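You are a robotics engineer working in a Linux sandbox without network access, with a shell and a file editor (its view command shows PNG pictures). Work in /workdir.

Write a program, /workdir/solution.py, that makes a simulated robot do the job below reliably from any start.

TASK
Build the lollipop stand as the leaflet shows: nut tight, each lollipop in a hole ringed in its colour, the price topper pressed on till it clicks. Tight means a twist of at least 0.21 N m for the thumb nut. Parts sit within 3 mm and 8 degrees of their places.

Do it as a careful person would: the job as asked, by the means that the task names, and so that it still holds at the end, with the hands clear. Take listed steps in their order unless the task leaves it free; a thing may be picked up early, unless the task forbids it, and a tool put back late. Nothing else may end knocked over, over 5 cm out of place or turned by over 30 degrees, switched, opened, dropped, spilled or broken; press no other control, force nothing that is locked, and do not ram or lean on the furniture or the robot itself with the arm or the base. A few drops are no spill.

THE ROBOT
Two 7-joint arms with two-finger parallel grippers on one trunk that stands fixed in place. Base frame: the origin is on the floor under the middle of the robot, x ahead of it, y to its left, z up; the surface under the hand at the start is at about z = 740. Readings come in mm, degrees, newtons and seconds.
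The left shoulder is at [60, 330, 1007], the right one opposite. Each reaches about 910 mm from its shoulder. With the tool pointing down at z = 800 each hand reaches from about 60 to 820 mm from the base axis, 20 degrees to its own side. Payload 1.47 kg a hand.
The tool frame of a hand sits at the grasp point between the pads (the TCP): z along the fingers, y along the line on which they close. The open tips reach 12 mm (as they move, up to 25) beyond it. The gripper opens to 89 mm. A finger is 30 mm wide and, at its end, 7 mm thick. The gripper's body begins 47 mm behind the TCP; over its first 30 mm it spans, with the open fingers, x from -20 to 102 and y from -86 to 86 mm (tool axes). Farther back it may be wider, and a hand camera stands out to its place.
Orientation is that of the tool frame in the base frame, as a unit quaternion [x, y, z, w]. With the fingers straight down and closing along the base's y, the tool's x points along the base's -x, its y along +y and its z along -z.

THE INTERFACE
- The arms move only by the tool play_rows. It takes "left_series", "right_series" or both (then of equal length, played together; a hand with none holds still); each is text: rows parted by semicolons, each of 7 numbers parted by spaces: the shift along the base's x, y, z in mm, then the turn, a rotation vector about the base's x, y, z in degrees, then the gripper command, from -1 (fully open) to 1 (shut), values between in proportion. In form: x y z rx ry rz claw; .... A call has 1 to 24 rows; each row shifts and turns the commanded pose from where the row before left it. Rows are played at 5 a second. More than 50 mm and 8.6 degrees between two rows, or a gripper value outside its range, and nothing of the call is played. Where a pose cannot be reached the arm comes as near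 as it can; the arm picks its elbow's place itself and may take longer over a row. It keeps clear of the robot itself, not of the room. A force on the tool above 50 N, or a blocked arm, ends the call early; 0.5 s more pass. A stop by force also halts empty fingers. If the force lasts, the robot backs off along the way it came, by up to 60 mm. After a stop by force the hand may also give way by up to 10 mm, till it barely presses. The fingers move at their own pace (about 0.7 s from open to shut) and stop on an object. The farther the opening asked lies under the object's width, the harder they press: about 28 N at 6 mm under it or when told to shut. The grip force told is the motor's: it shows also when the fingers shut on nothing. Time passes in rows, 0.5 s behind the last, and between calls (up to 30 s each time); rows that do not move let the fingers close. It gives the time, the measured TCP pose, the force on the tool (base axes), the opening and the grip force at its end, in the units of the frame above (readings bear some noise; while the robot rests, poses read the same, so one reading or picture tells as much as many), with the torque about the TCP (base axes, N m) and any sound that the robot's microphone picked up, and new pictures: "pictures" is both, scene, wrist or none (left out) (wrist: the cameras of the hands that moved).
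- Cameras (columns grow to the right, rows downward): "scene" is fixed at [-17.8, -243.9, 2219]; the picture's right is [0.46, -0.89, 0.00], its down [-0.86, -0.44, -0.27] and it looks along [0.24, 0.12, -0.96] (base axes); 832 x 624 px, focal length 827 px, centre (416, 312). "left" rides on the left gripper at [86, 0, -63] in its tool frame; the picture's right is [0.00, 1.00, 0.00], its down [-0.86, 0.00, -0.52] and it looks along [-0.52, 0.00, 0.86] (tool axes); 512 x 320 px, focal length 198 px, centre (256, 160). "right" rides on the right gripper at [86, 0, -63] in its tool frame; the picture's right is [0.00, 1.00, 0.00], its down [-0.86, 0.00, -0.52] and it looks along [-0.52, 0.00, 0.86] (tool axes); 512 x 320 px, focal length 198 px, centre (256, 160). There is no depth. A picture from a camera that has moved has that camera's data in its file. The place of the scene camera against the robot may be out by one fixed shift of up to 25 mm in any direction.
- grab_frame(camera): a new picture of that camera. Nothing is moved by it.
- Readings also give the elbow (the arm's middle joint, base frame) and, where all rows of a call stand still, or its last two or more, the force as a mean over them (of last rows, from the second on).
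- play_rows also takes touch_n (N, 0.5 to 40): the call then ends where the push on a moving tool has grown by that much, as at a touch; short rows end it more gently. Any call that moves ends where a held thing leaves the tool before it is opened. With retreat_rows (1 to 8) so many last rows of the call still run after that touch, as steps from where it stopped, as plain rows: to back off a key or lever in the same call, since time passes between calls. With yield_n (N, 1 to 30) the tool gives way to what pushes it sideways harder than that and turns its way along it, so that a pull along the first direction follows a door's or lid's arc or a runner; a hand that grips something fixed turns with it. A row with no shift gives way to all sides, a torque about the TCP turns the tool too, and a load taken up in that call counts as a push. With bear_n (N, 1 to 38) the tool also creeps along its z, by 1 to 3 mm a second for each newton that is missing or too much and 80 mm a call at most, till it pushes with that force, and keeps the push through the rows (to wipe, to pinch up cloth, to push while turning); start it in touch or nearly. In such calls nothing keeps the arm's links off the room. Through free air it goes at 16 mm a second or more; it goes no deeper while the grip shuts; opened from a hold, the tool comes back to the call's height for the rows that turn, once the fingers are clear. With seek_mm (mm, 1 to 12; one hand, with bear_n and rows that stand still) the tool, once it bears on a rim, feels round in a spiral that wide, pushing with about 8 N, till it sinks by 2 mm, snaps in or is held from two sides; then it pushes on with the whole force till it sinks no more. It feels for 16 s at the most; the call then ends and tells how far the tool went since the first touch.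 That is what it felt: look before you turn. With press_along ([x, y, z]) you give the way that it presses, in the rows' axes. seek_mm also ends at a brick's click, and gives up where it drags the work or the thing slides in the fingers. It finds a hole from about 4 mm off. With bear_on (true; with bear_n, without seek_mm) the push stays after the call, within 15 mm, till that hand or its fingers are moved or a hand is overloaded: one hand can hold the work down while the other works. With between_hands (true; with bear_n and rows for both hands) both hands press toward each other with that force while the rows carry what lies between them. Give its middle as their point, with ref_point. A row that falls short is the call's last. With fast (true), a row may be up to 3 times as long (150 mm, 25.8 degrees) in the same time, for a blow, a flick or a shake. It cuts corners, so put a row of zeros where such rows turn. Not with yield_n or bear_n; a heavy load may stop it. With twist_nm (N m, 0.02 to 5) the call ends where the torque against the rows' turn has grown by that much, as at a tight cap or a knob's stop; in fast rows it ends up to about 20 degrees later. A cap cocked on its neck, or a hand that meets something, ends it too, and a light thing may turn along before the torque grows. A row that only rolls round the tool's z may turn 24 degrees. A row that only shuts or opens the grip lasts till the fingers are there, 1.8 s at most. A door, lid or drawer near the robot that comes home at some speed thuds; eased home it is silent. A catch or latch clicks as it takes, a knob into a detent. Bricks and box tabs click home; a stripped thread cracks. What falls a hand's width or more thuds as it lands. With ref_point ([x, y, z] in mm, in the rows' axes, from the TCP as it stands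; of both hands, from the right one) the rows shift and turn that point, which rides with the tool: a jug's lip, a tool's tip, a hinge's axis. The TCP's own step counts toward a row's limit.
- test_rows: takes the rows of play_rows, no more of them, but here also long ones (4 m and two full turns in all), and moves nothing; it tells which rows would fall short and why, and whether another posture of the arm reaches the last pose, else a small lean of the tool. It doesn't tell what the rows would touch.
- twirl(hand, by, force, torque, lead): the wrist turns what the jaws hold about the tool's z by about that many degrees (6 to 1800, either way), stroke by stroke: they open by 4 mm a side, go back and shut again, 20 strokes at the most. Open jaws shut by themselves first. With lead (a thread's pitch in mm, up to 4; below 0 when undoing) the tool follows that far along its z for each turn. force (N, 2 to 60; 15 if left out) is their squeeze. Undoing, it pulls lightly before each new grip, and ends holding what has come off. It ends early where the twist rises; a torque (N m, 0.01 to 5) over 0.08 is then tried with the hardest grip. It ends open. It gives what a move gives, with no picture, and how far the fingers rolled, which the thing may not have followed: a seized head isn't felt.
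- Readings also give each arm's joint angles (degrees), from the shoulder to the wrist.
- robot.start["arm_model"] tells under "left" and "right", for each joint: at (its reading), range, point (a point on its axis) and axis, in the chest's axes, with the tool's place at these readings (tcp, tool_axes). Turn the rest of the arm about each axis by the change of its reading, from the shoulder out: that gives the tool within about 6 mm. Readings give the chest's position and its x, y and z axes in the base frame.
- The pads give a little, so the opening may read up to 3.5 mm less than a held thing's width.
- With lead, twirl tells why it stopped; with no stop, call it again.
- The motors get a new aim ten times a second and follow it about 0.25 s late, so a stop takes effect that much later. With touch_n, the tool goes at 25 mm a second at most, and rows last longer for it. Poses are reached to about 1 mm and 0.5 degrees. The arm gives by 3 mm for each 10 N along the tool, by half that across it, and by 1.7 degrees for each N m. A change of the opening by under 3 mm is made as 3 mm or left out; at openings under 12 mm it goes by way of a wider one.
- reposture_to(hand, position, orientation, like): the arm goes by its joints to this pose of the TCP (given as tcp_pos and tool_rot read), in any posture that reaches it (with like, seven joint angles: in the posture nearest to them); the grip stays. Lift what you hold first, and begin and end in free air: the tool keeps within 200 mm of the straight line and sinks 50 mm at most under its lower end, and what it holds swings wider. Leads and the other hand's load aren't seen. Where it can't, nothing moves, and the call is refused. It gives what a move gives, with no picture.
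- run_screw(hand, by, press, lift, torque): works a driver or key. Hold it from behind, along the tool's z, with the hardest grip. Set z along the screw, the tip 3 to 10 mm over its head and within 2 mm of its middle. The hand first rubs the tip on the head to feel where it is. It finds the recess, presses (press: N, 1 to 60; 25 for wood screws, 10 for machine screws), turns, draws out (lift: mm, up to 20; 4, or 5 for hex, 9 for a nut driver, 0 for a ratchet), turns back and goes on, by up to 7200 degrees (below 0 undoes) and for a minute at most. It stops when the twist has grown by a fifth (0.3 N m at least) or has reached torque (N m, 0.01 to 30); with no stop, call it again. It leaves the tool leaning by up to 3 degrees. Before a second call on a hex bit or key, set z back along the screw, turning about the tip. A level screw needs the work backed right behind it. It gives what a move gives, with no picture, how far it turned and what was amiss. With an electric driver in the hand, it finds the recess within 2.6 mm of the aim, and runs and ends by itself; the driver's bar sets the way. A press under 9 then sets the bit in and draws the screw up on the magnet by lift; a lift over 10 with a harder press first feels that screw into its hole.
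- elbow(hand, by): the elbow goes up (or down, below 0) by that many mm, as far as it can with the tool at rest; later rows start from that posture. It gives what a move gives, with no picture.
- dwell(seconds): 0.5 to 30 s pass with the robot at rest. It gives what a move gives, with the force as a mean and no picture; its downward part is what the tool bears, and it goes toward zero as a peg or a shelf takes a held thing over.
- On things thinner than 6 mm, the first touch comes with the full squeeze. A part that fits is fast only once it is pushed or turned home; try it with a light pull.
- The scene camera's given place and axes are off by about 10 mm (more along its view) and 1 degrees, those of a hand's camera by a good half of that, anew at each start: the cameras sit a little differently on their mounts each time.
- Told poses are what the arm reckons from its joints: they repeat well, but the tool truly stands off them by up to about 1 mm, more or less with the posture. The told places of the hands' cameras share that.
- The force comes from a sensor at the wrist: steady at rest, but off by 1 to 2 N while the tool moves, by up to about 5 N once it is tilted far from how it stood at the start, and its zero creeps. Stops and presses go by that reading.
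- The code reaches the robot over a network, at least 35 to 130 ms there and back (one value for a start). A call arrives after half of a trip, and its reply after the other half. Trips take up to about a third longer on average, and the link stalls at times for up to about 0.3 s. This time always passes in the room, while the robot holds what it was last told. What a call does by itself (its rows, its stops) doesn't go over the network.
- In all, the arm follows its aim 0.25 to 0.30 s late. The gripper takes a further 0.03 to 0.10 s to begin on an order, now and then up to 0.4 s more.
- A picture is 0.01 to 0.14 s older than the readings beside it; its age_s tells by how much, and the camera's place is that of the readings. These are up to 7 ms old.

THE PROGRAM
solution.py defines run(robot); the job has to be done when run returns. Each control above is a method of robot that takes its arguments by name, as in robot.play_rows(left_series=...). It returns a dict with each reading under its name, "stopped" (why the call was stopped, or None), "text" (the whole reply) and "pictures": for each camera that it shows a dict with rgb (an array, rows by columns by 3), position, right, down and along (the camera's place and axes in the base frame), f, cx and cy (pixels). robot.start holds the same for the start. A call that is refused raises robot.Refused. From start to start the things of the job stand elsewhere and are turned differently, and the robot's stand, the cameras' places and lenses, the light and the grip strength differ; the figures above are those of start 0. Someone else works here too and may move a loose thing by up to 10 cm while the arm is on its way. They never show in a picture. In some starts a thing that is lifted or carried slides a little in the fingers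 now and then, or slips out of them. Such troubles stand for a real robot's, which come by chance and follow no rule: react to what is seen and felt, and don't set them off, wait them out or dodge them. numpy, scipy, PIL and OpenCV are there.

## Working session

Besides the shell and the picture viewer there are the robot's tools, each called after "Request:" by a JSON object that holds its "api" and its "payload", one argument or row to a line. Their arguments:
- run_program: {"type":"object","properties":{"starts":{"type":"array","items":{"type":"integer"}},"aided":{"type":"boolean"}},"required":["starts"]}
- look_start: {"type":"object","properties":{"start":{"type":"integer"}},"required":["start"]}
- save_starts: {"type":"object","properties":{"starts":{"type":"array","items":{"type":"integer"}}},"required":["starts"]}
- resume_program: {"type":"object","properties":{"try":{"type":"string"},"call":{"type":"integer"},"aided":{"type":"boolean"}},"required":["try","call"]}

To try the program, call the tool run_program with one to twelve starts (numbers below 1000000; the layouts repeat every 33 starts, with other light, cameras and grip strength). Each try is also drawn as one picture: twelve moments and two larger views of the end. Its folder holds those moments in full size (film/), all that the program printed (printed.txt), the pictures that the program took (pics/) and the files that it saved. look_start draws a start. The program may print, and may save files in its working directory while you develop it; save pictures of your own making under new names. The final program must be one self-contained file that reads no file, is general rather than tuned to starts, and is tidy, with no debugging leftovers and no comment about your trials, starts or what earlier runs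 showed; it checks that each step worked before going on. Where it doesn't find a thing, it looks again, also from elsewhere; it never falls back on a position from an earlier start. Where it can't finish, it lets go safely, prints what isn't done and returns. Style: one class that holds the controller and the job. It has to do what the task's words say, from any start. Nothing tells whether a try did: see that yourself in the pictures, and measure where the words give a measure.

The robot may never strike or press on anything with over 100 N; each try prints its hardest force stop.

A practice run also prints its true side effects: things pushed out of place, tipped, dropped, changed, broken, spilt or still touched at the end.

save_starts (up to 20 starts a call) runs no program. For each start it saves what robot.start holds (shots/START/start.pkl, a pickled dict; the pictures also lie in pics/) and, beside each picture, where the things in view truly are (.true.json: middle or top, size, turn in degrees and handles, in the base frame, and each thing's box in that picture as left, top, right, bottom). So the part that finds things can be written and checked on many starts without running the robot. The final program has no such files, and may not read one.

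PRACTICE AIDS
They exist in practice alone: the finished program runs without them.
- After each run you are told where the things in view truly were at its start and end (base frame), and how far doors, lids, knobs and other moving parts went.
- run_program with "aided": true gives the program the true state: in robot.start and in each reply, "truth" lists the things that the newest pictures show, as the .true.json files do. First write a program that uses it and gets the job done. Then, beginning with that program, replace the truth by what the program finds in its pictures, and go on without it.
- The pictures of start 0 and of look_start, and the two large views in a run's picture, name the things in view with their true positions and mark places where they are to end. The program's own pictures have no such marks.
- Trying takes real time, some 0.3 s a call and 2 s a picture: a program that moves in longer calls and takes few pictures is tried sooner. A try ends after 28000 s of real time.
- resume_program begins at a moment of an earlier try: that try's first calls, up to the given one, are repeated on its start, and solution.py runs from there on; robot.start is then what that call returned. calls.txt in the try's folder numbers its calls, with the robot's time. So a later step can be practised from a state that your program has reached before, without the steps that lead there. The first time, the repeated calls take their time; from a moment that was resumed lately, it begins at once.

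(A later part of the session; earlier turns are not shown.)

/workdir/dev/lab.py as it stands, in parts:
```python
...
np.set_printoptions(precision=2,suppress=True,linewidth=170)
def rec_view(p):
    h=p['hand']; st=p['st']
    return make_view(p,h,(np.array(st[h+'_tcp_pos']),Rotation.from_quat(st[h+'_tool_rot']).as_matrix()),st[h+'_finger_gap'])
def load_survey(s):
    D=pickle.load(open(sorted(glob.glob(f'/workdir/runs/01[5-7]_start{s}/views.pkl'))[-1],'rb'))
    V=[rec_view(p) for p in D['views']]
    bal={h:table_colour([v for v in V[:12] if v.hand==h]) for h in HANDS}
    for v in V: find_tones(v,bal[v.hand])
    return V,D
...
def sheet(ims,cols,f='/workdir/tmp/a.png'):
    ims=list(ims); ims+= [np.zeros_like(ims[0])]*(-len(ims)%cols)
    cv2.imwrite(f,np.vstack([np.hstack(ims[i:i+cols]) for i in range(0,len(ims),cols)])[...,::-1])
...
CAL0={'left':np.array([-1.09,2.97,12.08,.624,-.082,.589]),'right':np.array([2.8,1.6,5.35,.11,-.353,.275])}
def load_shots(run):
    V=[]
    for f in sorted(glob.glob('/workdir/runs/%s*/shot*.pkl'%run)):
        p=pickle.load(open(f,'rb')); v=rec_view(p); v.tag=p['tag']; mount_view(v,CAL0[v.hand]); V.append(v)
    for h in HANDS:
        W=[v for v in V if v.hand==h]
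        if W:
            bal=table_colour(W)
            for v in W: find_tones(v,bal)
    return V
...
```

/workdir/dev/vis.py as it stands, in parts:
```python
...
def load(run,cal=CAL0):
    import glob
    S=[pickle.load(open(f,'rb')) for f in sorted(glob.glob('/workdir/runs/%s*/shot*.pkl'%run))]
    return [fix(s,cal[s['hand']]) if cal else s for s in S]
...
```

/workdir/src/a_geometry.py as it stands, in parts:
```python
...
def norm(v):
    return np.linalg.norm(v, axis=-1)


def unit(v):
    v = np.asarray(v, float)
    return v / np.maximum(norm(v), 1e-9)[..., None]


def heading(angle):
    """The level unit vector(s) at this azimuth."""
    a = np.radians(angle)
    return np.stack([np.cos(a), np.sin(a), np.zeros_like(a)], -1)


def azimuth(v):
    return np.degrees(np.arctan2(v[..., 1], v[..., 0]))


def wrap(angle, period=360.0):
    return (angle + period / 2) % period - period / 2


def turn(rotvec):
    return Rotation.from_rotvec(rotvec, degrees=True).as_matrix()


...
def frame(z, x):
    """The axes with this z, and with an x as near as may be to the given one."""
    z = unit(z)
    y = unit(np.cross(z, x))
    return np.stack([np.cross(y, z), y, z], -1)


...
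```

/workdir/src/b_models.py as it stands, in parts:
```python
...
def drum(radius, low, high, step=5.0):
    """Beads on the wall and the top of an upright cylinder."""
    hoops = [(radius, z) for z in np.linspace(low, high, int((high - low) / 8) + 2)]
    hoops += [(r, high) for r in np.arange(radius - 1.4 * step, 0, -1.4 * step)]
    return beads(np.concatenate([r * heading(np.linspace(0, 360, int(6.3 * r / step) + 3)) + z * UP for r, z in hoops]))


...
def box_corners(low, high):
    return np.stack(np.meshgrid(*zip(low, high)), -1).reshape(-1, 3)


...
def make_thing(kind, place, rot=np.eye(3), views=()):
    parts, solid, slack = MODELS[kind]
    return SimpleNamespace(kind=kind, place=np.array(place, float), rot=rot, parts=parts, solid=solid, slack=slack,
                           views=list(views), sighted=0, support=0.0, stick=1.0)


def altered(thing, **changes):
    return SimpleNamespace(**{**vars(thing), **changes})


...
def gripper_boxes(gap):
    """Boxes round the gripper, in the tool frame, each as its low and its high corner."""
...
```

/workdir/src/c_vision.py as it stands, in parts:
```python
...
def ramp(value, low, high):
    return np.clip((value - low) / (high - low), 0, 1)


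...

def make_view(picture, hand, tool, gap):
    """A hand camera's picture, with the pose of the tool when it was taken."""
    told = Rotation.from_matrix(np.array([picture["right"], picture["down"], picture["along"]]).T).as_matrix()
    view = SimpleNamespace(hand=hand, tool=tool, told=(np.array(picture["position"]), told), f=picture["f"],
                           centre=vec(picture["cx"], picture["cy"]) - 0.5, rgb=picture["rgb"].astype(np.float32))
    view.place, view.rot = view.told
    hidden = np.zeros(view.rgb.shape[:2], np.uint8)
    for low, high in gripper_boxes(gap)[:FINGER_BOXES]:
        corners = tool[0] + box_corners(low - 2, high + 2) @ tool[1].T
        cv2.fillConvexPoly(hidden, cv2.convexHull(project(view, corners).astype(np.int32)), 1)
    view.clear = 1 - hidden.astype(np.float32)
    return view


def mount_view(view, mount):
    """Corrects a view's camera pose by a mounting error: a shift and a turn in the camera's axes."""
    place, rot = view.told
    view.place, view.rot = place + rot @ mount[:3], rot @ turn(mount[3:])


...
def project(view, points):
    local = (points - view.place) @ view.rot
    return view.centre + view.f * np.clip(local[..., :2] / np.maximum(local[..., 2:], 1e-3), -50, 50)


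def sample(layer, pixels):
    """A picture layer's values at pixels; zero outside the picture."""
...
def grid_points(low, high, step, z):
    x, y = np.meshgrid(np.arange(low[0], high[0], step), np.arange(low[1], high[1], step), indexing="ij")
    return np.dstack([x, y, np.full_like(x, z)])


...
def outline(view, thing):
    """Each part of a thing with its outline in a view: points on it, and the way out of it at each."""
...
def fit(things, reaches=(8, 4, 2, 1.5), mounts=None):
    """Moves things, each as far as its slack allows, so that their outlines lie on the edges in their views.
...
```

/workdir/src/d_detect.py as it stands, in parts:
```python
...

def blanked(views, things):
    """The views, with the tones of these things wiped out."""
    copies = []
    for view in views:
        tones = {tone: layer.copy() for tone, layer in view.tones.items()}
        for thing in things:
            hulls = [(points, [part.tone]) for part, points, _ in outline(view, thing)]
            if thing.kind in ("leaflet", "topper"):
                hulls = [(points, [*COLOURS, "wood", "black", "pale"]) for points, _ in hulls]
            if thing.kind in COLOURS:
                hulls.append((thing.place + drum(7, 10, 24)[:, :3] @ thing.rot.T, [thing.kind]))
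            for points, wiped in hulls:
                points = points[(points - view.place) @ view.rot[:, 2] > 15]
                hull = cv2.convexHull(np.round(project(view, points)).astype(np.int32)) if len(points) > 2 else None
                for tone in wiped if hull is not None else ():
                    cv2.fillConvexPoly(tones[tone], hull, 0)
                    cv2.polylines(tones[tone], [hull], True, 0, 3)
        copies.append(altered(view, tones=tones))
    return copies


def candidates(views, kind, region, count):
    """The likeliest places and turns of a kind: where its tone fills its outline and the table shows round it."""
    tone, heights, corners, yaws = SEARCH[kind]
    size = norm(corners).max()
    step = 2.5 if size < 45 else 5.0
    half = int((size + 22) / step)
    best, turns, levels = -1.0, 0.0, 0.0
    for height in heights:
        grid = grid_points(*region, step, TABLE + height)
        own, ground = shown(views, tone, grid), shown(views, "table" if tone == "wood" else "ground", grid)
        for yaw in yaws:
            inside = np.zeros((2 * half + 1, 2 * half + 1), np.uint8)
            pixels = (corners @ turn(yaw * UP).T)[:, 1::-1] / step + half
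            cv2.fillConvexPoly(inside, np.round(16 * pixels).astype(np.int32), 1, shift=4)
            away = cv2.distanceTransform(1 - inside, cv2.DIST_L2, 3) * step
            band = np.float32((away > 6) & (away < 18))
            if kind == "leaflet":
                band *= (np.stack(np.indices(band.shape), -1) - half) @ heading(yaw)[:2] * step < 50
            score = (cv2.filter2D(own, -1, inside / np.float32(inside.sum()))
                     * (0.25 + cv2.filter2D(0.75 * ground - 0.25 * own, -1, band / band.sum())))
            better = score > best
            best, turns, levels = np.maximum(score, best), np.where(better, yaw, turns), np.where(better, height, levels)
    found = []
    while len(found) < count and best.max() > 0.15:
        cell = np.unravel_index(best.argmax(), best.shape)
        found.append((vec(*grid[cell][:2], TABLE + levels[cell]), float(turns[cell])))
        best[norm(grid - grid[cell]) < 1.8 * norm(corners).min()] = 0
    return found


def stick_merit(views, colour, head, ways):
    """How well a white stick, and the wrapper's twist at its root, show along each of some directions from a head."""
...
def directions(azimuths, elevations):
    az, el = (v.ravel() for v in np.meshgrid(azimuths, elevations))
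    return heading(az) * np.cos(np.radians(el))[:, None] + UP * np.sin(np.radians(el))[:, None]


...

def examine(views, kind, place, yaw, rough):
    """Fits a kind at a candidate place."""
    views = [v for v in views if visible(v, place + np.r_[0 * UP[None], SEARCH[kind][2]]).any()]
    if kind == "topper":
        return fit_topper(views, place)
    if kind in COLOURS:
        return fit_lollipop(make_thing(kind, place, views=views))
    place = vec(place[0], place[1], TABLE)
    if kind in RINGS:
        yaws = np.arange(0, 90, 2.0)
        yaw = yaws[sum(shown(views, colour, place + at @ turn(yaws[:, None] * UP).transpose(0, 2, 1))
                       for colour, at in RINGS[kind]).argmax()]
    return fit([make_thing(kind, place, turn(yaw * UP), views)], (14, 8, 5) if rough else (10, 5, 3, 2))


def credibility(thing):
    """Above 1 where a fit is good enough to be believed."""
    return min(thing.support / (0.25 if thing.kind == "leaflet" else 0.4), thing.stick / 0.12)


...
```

View /workdir/tmp/a.png

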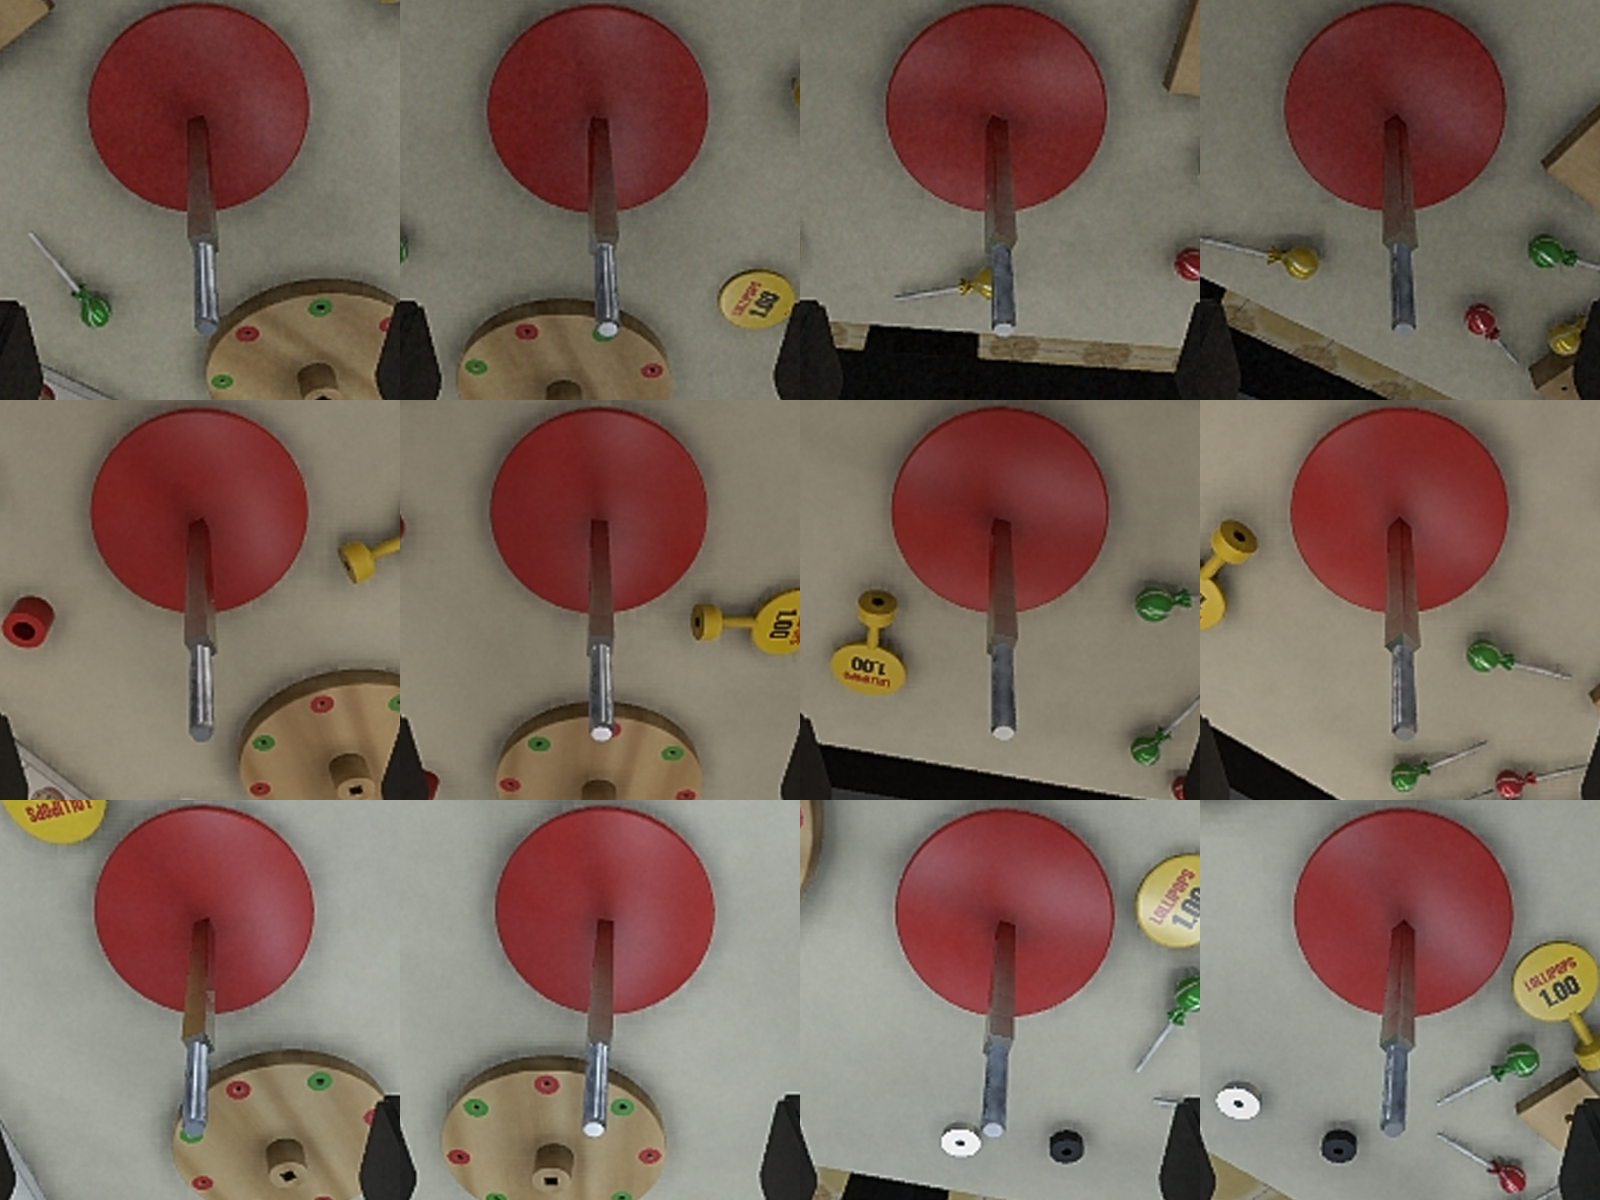

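```bash
cd /workdir && cat > tmp/p2.py <<'E'
exec(open('/workdir/dev/lab.py').read())
def post_yaw(views, place, debug=None):
    yaws, offsets = np.arange(0, 90, 0.25), np.arange(-1.5, 1.55, 0.1)
    normals = heading(yaws[:, None] + np.arange(0, 360, 90))
    corners = 5 * (normals + np.roll(normals, 1, 1))
    lateral, merit = np.arange(-12, 12, 0.1), 0.0
    for view in views:
        eye = (view.place - place) * vec(1, 1, 0)
        side = np.cross(UP, unit(eye))
        points = place + lateral[:, None, None] * side + np.linspace(20, 115, 48)[:, None] * UP
        shades = np.log(sample(view.rgb, project(view, points)) + 10).reshape(len(lateral), 6, 8, 3).mean(2)
        edges = np.sqrt(norm(shades[6:] - shades[:-6]) + 0.01).mean(1)
        facing = normals @ eye > 5
        seen = facing | np.roll(facing, 1, 1)
        at = corners @ side * norm(eye) / (norm(eye) - corners @ unit(eye))
        strength = np.interp(at + offsets[:, None, None], lateral[3:-3], edges)
        outer = (at == at.max(1, keepdims=True)) | (at == at.min(1, keepdims=True))
        inner = seen & ~outer
        clear = ramp(np.minimum(at.max(1,keepdims=True)-at, at-at.min(1,keepdims=True)), 0.5, 2.0)
        w = outer + INNER * inner * clear
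        merit = merit + ((strength - np.median(edges)) * w).sum(2).max(0)
        if debug is not None: debug.append((lateral[3:-3],edges))
    return yaws[merit.argmax()], merit
for s in range(33,44):
    V,D=load_survey(s); W,m=pickle.load(open(f'tmp/world{s}.pkl','rb'))
    for v in V: mount_view(v,m[v.hand])
    f=[t for t in D['truth'] if t['name']=='stand foot'][-1]
    p=vec(*f['centre'][:2],740)
    T=[make_thing(*w,views=V[:12]) for w in W if w[0] in('large tier','small tier','block')]
    foot=make_thing('foot',p,views=V[12:]); fit([foot]); e0=foot.place-p
    fit([foot]+T,(3,2,1.5),m); e1=foot.place-p
    out=[]
    for INNER in (0,0.5,1):
        y,mer=post_yaw(V[12:],foot.place); out.append(float(wrap(y-f['yaw'],90)))
    print(s,e0[:2],e1[:2],round(foot.support,2),out,m['left'])
E
python tmp/p2.py
```

```text
33 [-0.84  0.54] [-0.8   0.52] 0.97 [1.0, -1.0, -1.5] [ -5.16  -4.59 -10.63  -0.05   0.11   0.58]
34 [ 0.1  -0.22] [ 0.35 -0.05] 0.93 [3.25, 0.25, -0.75] [-2.42 -4.1   3.03  0.33  0.12  0.24]
35 [-0.43 -0.08] [-0.24  0.15] 0.97 [-3.5, -3.25, -3.25] [-0.57 -0.76 10.8  -0.32 -0.23  0.36]
36 [-1.01 -0.4 ] [-0.65 -0.33] 0.96 [1.25, -0.25, -0.5] [ 7.33 -1.25 -2.8  -0.18  0.51  0.08]
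37 [-0.81 -0.6 ] [-0.64 -0.5 ] 0.94 [-5.0, -3.0, -2.25] [ 3.76 -1.77 -2.64 -0.15 -0.3   0.31]
38 [-0.66  0.07] [-0.63 -0.05] 0.95 [1.75, -1.0, -1.25] [ 4.27 -0.55  2.04 -0.16  0.28  0.46]
39 [-0.81 -0.41] [-0.52 -0.1 ] 0.97 [1.0, 1.0, 0.5] [ 1.47 -3.67 -0.95  0.    0.43  0.31]
40 [-0.78  0.54] [-1.    0.11] 0.88 [-3.25, -3.25, -3.25] [ 0.06 -4.28 -1.73  0.41 -0.88  0.05]
41 [-0.03 -1.05] [ 0.03 -1.4 ] 0.95 [-3.0, -2.75, -2.0] [-2.16  0.24  5.63 -0.42 -0.18  0.55]
42 [ 0.92 -0.  ] [ 0.77 -0.77] 0.88 [-3.75, -3.0, -2.75] [ 3.93  0.27 -3.7   0.05  0.09 -0.01]
43 [-0.09 -0.33] [-0.37 -0.99] 0.93 [1.5, -1.5, -1.5] [ 0.35 -0.98  1.09 -0.84  0.03 -0.17]
```

```bash
cd /workdir && cat > tmp/p3.py <<'E'
exec(open('/workdir/dev/lab.py').read())
ims=[]
for s in (35,40,42):
    V,D=load_survey(s); W,m=pickle.load(open(f'tmp/world{s}.pkl','rb'))
    for v in V: mount_view(v,m[v.hand])
    f=[t for t in D['truth'] if t['name']=='stand foot'][-1]
    p=vec(*f['centre'][:2],740)
    T=[make_thing(*w,views=V[:12]) for w in W if w[0] in('large tier','small tier','block')]
    foot=make_thing('foot',p,views=V[12:]); fit([foot]); fit([foot]+T,(3,2,1.5),m); place=foot.place
    for view in V[12:]:
        eye = (view.place - place) * vec(1, 1, 0); side = np.cross(UP, unit(eye)); lateral=np.arange(-15,15,0.1)
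        pts = place + lateral[:, None] * side + np.linspace(185, 0, 370)[:,None, None] * UP
        im=sample(view.rgb,project(view,pts)); im=(im*1.6).clip(0,255).astype(np.uint8).copy()
        c=7.07*heading(f['yaw']+45+90*np.arange(4.)); at=c@side*norm(eye)/(norm(eye)-c@unit(eye))
        for a,d in zip(at,c@unit(eye)):
            if d>-4.9: im[140:330:12,int((a+15)*10)]=(0,255,255)
        ims.append(im)
sheet(ims,4)
E
python tmp/p3.py
```

```text
(no output)
```

View /workdir/tmp/a.png

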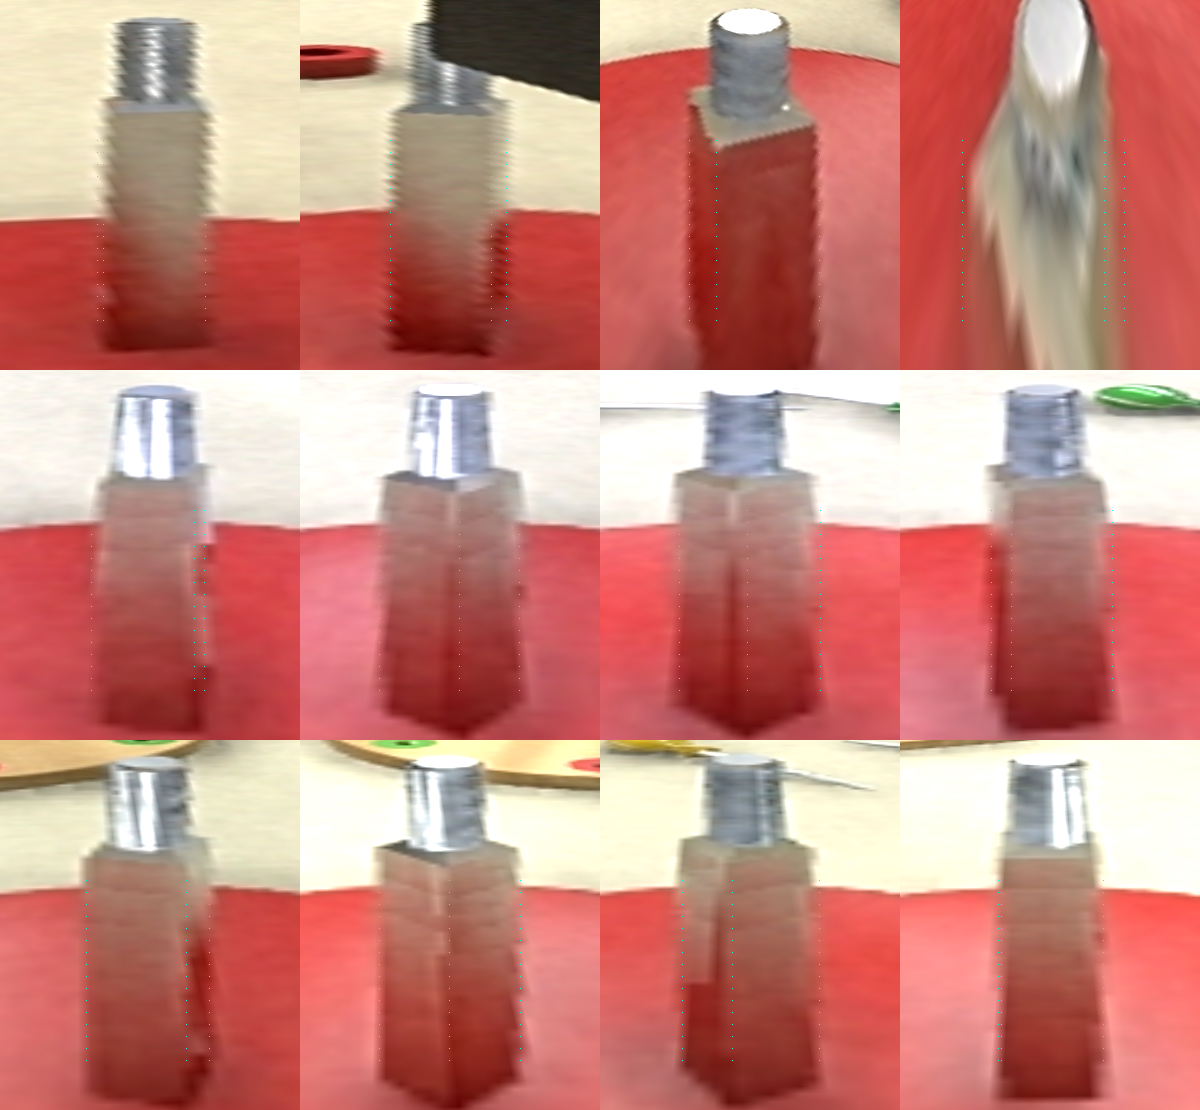

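```bash
cd /workdir && ls runs/013_start0 runs/013_start0/pics | head -30; head -c 600 runs/013_start0/calls.txt; tail -c 1500 runs/013_start0/printed.txt; echo; grep -h -i "stop\|seek\|felt\|twist" runs/010_start0/printed.txt runs/011_start0/printed.txt | cut -c1-420 | tail -12; df -h /workdir | tail -1
```

```text
runs/013_start0:
calls.txt
film
film.png
pics
printed.txt
shot001.pkl
shot002.pkl
shot003.pkl
shot004.pkl
shot005.pkl
shot006.pkl
shot007.pkl
shot008.pkl
shot009.pkl
shot010.pkl
shot011.pkl
shot012.pkl
shot013.pkl
shot014.pkl
shot015.pkl
shot016.pkl
shot017.pkl
shot018.pkl
shot019.pkl
shot020.pkl
shot021.pkl
shot022.pkl
shot023.pkl
shot024.pkl
1 4.4 s play_rows
2 7.8 s play_rows
3 8.6 s play_rows
4 9.4 s play_rows
5 10.3 s play_rows
6 12.1 s play_rows
7 12.9 s play_rows
8 13.8 s play_rows
9 14.6 s play_rows
10 15.4 s play_rows
11 16.2 s play_rows
12 17.1 s play_rows
13 17.9 s play_rows
14 19.1 s play_rows
15 20.0 s play_rows
16 21.1 s play_rows
17 22.2 s dwell
18 23.1 s play_rows
19 26.7 s play_rows
20 27.5 s play_rows
21 28.3 s play_rows
22 29.2 s play_rows
23 30.0 s play_rows
24 30.8 s play_rows
25 31.6 s play_rows
26 32.5 s play_rows
27 36.0 s play_rows
28 36.8 s play_rows
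29 49.4 s play_rows
30 50.8 s play_rows
31 51.6 s play_ro152, 52, 63, 53]] [0.]
[[54, 14, 0, 122, 63, 24, -91]] [0.17]
camhead True [ 0.    0.71 -0.71]
meetA     484.5 r [378.8, 158.9, 888.7] [14, 18, 42, 125, 43, 15, -78] gap 3.9 F [-0.1, -0.9, -1.0] M [0.18, -0.02, -0.02] 
meetB     484.5 l [379.8, 252.8, 953.2] [-10, -21, -4, 148, 44, 73, 55] gap 45.3 F [0.1, 0.2, 0.1] M [-0.07, 0.02, 0.0] 
in        488.6 l [379.4, 209.4, 910.6] [-6, -18, 1, 152, 52, 63, 53] gap 45.3 F [0.3, 0.3, 0.4] M [-0.04, 0.03, -0.02] 
inA       488.6 r [378.7, 159.0, 889.1] [14, 18, 42, 125, 43, 15, -78] gap 3.9 F [0.1, -0.8, -0.9] M [0.16, 0.01, 0.0] 
[380.   210.61 910.61]
gripB     491.0 l [379.5, 209.6, 910.8] [-6, -18, 1, 152, 52, 63, 53] gap 24.9 F [-0.2, 0.3, 0.1] M [-0.08, -0.02, 0.02] 
gripB     491.0 r [378.8, 159.0, 889.1] [14, 18, 42, 125, 43, 15, -78] gap 3.9 F [0.3, -0.9, -0.8] M [0.16, 0.03, 0.01] 
openA     492.0 r [378.8, 159.0, 889.1] [14, 18, 42, 125, 43, 15, -78] gap 30.0 F [0.2, -0.7, -0.8] M [0.15, 0.02, 0.01] 
over      505.3 l [428.6, 17.2, 916.7] [-3, 8, 45, 119, -7, 56, 135] gap 24.9 F [0.1, 0.0, -0.1] M [0.0, 0.02, -0.01] 
near      512.2 l [428.2, 18.3, 894.6] [-2, 10, 44, 121, -9, 53, 136] gap 24.9 F [-0.1, 0.1, 0.0] M [-0.01, -0.01, -0.01] 
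insert    513.9 l [428.3, 17.2, 877.9] [-1, 12, 43, 122, -11, 50, 138] gap 24.9 F [0.7, -0.8, -0.5] M [-0.12, -0.08, -0.02] ["stopped in row 5 (left hand): the force on the tool changed by as much as was asked; the commanded pose now lies on the row's line, as far along as the tool got"]

seek      49.4 l [463.5, -62.8, 829.9] [38, 42, 25, 87, -47, 81, -41] gap 29.1 F [-2.5, 3.1, 1.3] M [0.1, -0.06, -0.02] 
lower     50.8 l [463.5, -62.7, 822.3] [38, 42, 24, 87, -47, 80, -41] gap 29.1 F [-0.9, 0.8, -0.3] M [0.03, -0.06, -0.05] ["stopped in row 1 (left hand): the force on the tool changed by as much as was asked; the commanded pose now lies on the row's line, as far along as the tool got"]
seek      65.0 l [462.1, -61.4, 786.8] [38, 45, 23, 89, -49, 76, -38] gap 29.1 F [-0.3, -0.5, -0.1] M [0.08, -0.07, -0.05] ['the left tool went since the first touch: [-1.7, 1.0, 0.2]', 'stopped in row 4 (left hand): it sank and bears again, or is held from two sides; the commanded pose is now the measured one']
lower     66.1 l [462.1, -61.4, 786.8] [38, 45, 23, 89, -49, 76, -38] gap 29.1 F [-0.4, 0.1, 0.3] M [0.04, -0.05, -0.05] ["stopped in row 1 (left hand): the force on the tool changed by as much as was asked; the commanded pose now lies on the row's line, as far along as the tool got"]
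lower     100.2 l [466.8, -61.7, 825.7] [37, 44, 24, 80, -38, 83, -34] gap 32.1 F [0.0, -0.7, -2.7] M [0.03, -0.02, -0.02] ["stopped in row 3 (left hand): the force on the tool changed by as much as was asked; the commanded pose now lies on the row's line, as far along as the tool got"]
lower     137.6 l [469.9, -59.9, 848.9] [35, 41, 21, 79, -27, 82, -28] gap 30.0 F [0.0, -0.3, 0.4] M [0.05, -0.02, -0.02] ["stopped in row 3 (left hand): the force on the tool changed by as much as was asked; the commanded pose now lies on the row's line, as far along as the tool got"]
lower     172.5 l [468.6, -51.2, 887.3] [25, 22, 21, 103, -9, 56, 34] gap 32.1 F [0.3, -0.8, -1.2] M [-0.02, 0.02, -0.02] ["stopped in row 2 (left hand): the force on the tool changed by as much as was asked; the commanded pose now lies on the row's line, as far along as the tool got"]
lower     237.4 r [468.6, -51.3, 922.0] [-9, 10, 46, 116, -9, 57, 21] gap 29.1 F [0.3, 0.0, 0.1] M [0.01, 0.02, -0.01] ["stopped in row 1 (right hand): the force on the tool changed by as much as was asked; the commanded pose now lies on the row's line, as far along as the tool got"]
seek      251.4 r [468.6, -52.1, 921.9] [-9, 10, 45, 116, -8, 57, 17] gap 29.1 F [0.4, 1.6, -0.1] M [0.02, -0.05, -0.01] ['the right tool went since the first touch: [-0.1, -0.6, 0.1]', 'stopped in row 4 (right hand): it sank and bears again, or is held from two sides; the commanded pose is now the measured one']
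dict_keys(['stopped', 'text', 't', 'left_tcp_pos', 'left_tool_rot', 'left_ft_force', 'left_mean force', 'left_moment', 'left_finger_gap', 'left_gripper_force', 'left_joint angles', 'left_elbow', 'right_tcp_pos', 'right_tool_rot', 'right_ft_force', 'right_mean force', 'right_moment', 'right_finger_gap', 'right_gripper_force', 'right_joint angles', 'right_elbow', "right joints allow a turn about the tool's z of", 'the 
twirl     412.4 r [468.6, -51.2, 913.4] [16, 8, 19, 117, -4, 55, -5] gap 44.1 F [-0.8, -0.4, -0.1] M [0.06, -0.12, -0.02] ['fingers rolled: 256.0', 'strokes: 4', 'stopped: the twist at the wrist rose to the torque asked for']
['fingers rolled: 256.0', 'strokes: 4', 'stopped: the twist at the wrist rose to the torque asked for'] (array([-0.14, -0.91,  0.  ]), np.float64(-137.69470958874047))
/dev/vda        252G  1.9G   80G   3% /
```

```bash
cd /workdir && python - <<'E'
s=open('src/c_vision.py').read()
a=s.index('def make_view'); b=s.index('def mount_view')
s=s[:a]+'''def make_view(picture, hand, tool, gap, mount):
    """A hand camera's picture, with the pose of the tool when it was taken and the fingers masked out."""
    told = Rotation.from_matrix(np.array([picture["right"], picture["down"], picture["along"]]).T).as_matrix()
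    view = SimpleNamespace(hand=hand, tool=tool, told=(np.array(picture["position"]), told), f=picture["f"],
                           centre=vec(picture["cx"], picture["cy"]) - 0.5, rgb=picture["rgb"].astype(np.float32),
                           clear=np.ones(picture["rgb"].shape[:2], np.float32))
    mount_view(view, mount)
    margin = 0.7 if mount.any() else 3.0
    for low, high in gripper_boxes(gap)[:FINGER_BOXES]:
        paint_out(view.clear, view, tool[0] + box_corners(low - margin, high + margin) @ tool[1].T)
    return view


def paint_out(layer, view, points, border=1):
    """Sets a picture layer to zero over the hull of some points."""
    points = points[(points - view.place) @ view.rot[:, 2] > 15]
    if len(points) > 2:
        hull = cv2.convexHull(np.round(project(view, points)).astype(np.int32))
        cv2.fillConvexPoly(layer, hull, 0)
        cv2.polylines(layer, [hull], True, 0, border)


def behind(view, things):
    """The view without what these things hide."""
    clear = view.clear.copy()
    for thing in things:
        for _, points, _ in outline(view, thing):
            paint_out(clear, view, points, 5)
    return altered(view, clear=clear)


def in_tool(view):
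    """The view as seen from the frame of the tool that it rides on."""
    place, rot = view.tool
    return altered(view, place=(view.place - place) @ rot, rot=rot.T @ view.rot)


'''+s[b:]
open('src/c_vision.py','w').write(s)

s=open('src/d_detect.py').read()
a=s.index('def blanked'); b=s.index('def candidates')
s=s[:a]+'''def blanked(views, things):
    """The views, with the tones of these things wiped out."""
    copies = []
    for view in views:
        tones = {tone: layer.copy() for tone, layer in view.tones.items()}
        for thing in things:
            printed = thing.kind in ("leaflet", "topper")
            for part, points, _ in outline(view, thing):
                for tone in (*COLOURS, "wood", "black", "pale") if printed else (part.tone,):
                    paint_out(tones[tone], view, points, 3)
            if thing.kind in COLOURS:
                paint_out(tones[thing.kind], view, thing.place + drum(7, 10, 24)[:, :3] @ thing.rot.T, 3)
        copies.append(altered(view, tones=tones))
    return copies


'''+s[b:]
s=s.replace('def candidates(views, kind, region, count):','def candidates(views, kind, region, count, level=TABLE):')
s=s.replace('grid = grid_points(*region, step, TABLE + height)','grid = grid_points(*region, step, level + height)')
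s=s.replace('TABLE + levels[cell])','level + levels[cell])')
s=s.replace('def examine(views, kind, place, yaw, rough):','def examine(views, kind, place, yaw, rough=False, level=TABLE):')
s=s.replace('place = vec(place[0], place[1], TABLE)\n    if kind in RINGS','place = vec(place[0], place[1], level)\n    if kind in RINGS')
s+='''

def refit(thing, views):
    """A loose thing as new views show it, if it still lies about where it did; else None."""
    level = np.minimum(thing.slack, vec(30, 30, 1, 3, 3, 30))
    trial = altered(thing, views=views, slack=level)
    if thing.kind in COLOURS:
        fit([trial], (5, 3, 2, 1.5))
        way = thing.rot[:, 2]
        ways = directions(azimuth(way) + np.arange(-24, 24.1, 0.5), [np.degrees(np.arcsin(way[2]))])
        merit = stick_merit(views, thing.kind, trial.place, ways)
        trial.rot, trial.stick = frame(ways[merit.argmax()], UP), merit.max()
    else:
        fit([trial], (6, 4, 2, 1.5))
    return altered(trial, slack=thing.slack) if credibility(trial) > 1 else None


def post_yaw(views, place):
    """The turn of the square post, from where its upright edges show."""
    yaws, offsets = np.arange(0, 90, 0.25), np.arange(-1.5, 1.55, 0.1)
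    normals = heading(yaws[:, None] + np.arange(0, 360, 90))
    corners = 5 * (normals + np.roll(normals, 1, 1))
    lateral, merit = np.arange(-12, 12, 0.1), 0.0
    for view in views:
        eye = (view.place - place) * vec(1, 1, 0)
        side = np.cross(UP, unit(eye))
        points = place + lateral[:, None, None] * side + np.linspace(40, 112, 48)[:, None] * UP
        shades = np.log(sample(view.rgb, project(view, points)) + 10).reshape(len(lateral), 6, 8, 3).mean(2)
        edges = np.sqrt(norm(shades[6:] - shades[:-6]) + 0.01).mean(1)
        at = corners @ side * norm(eye) / (norm(eye) - corners @ unit(eye))
        inward = np.minimum(at.max(1, keepdims=True) - at, at - at.min(1, keepdims=True))
        facing = normals @ eye > 5
        weight = (inward == 0) + 0.7 * (facing & np.roll(facing, 1, 1)) * ramp(inward, 0.5, 2)
        strength = np.interp(at + offsets[:, None, None], lateral[3:-3], edges) - np.median(edges)
        merit = merit + (strength * weight).sum(2).max(0)
    return yaws[merit.argmax()]


def held_stick(views, head, expected):
    """The direction of a held lollipop's stick, from views in the tool frame, and how clearly it shows."""
    best, merit = expected, 0.0
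    for span, step in ((24, 0.8), (1.2, 0.1)):
        pitch, roll = (v.ravel() for v in np.meshgrid(*[np.arange(-span, span + step / 2, step)] * 2))
        ways = turn(np.c_[roll / 2, pitch, 0 * roll]) @ best
        shaft = head + ways[:, None] * (STICK - vec(1, 3, 6, 10, 15, 21, 28, 36))[:, None]
        merit = -0.005 * norm(ways - expected) * 57.3
        for view in views:
            side = unit(np.cross(ways, shaft[:, 0] - view.place))
            onward = unit(np.cross(shaft[:, 0] - view.place, side))
            end = head + STICK * ways + 2 * np.cross(ways, side) * np.sign(np.sum(np.cross(ways, side) * onward, 1))[:, None]
            white = view.tones["white"]
            flanks = sample(white, project(view, shaft[..., None, :] + side[:, None, None] * vec(-3, -1, 1, 3)[:, None]))
            brink = sample(white, project(view, end[:, None] + onward[:, None] * vec(-1.6, -0.8, 0.8, 1.6)[:, None]))
            ridge = np.minimum(flanks[..., 1] - flanks[..., 0], flanks[..., 2] - flanks[..., 3])
            merit = merit + (ridge.mean(1) + brink @ vec(1, 1, -1, -1) / 4) / len(views)
        best = ways[merit.argmax()]
    return best, merit.max()
'''
open('src/d_detect.py','w').write(s)
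s=open('dev/lab.py').read()
s=s.replace("st[h+'_finger_gap'])","st[h+'_finger_gap'],mount)").replace("def rec_view(p):","def rec_view(p,mount=np.zeros(6)):").replace("v=rec_view(p); v.tag","v=rec_view(p,CAL0[p['hand']]); v.tag")
open('dev/lab.py','w').write(s)
E
cat > tmp/h1.py <<'E'
exec(open('/workdir/dev/lab.py').read())
V=load_shots('013'); ims=[]
for grp in ((9,),(11,),(12,),(11,12),(24,),(26,),(27,),(26,27)):
    U=[in_tool(V[i]) for i in grp]; k='red' if grp[0]<20 else 'green'; out=[]
    t=make_thing(k,vec(0,0,15),np.eye(3),U); t.slack=vec(1,.3,1,.02,.02,.02); fit([t],(5,3,2,1.5))
    for pitch in (-8,0,8):
        t0=time.time(); w,q=held_stick(U,t.place,turn(pitch*EY)@UP); out.append(t.place+STICK*w)
    print(grp,t.place,np.array(out).ravel(),round(t.support,2),round(q,2),round(time.time()-t0,2))
E
python tmp/h1.py
```

```text
(9,) [ 0.38 -0.04 15.12] [  4.5  -12.34  96.59   4.54 -12.58  96.56   4.58 -12.38  96.58] 0.52 0.59 0.01
(11,) [ 0.33  0.07 15.33] [-1.11 -0.07 97.81 -1.11 -0.07 97.81 -1.11 -0.07 97.81] 0.52 0.9 0.01
(12,) [ 0.3   0.06 15.35] [-1.   -0.29 97.84 -1.   -0.3  97.84 -1.   -0.29 97.84] 0.57 0.88 0.01
(11, 12) [ 0.31  0.12 15.37] [-0.98 -0.24 97.86 -0.98 -0.24 97.86 -0.98 -0.31 97.86] 0.57 0.88 0.02
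(24,) [ 0.07 -0.05 14.84] [  5.47 -13.14  96.12   5.38 -13.16  96.12   5.43 -13.17  96.11] 0.61 0.63 0.01
(26,) [ 0.38  0.03 15.27] [-0.19 -0.55 97.77 -0.19 -0.55 97.77 -0.19 -0.55 97.77] 0.7 1.1 0.01
(27,) [ 0.64  0.04 15.38] [-1.09 -0.25 97.86 -1.09 -0.25 97.86 -1.09 -0.25 97.86] 0.67 0.99 0.01
(26, 27) [ 0.89  0.06 15.11] [-0.84 -0.3  97.59 -0.27 -0.3  97.6  -0.12 -0.3  97.6 ] 0.68 1.0 0.03
```

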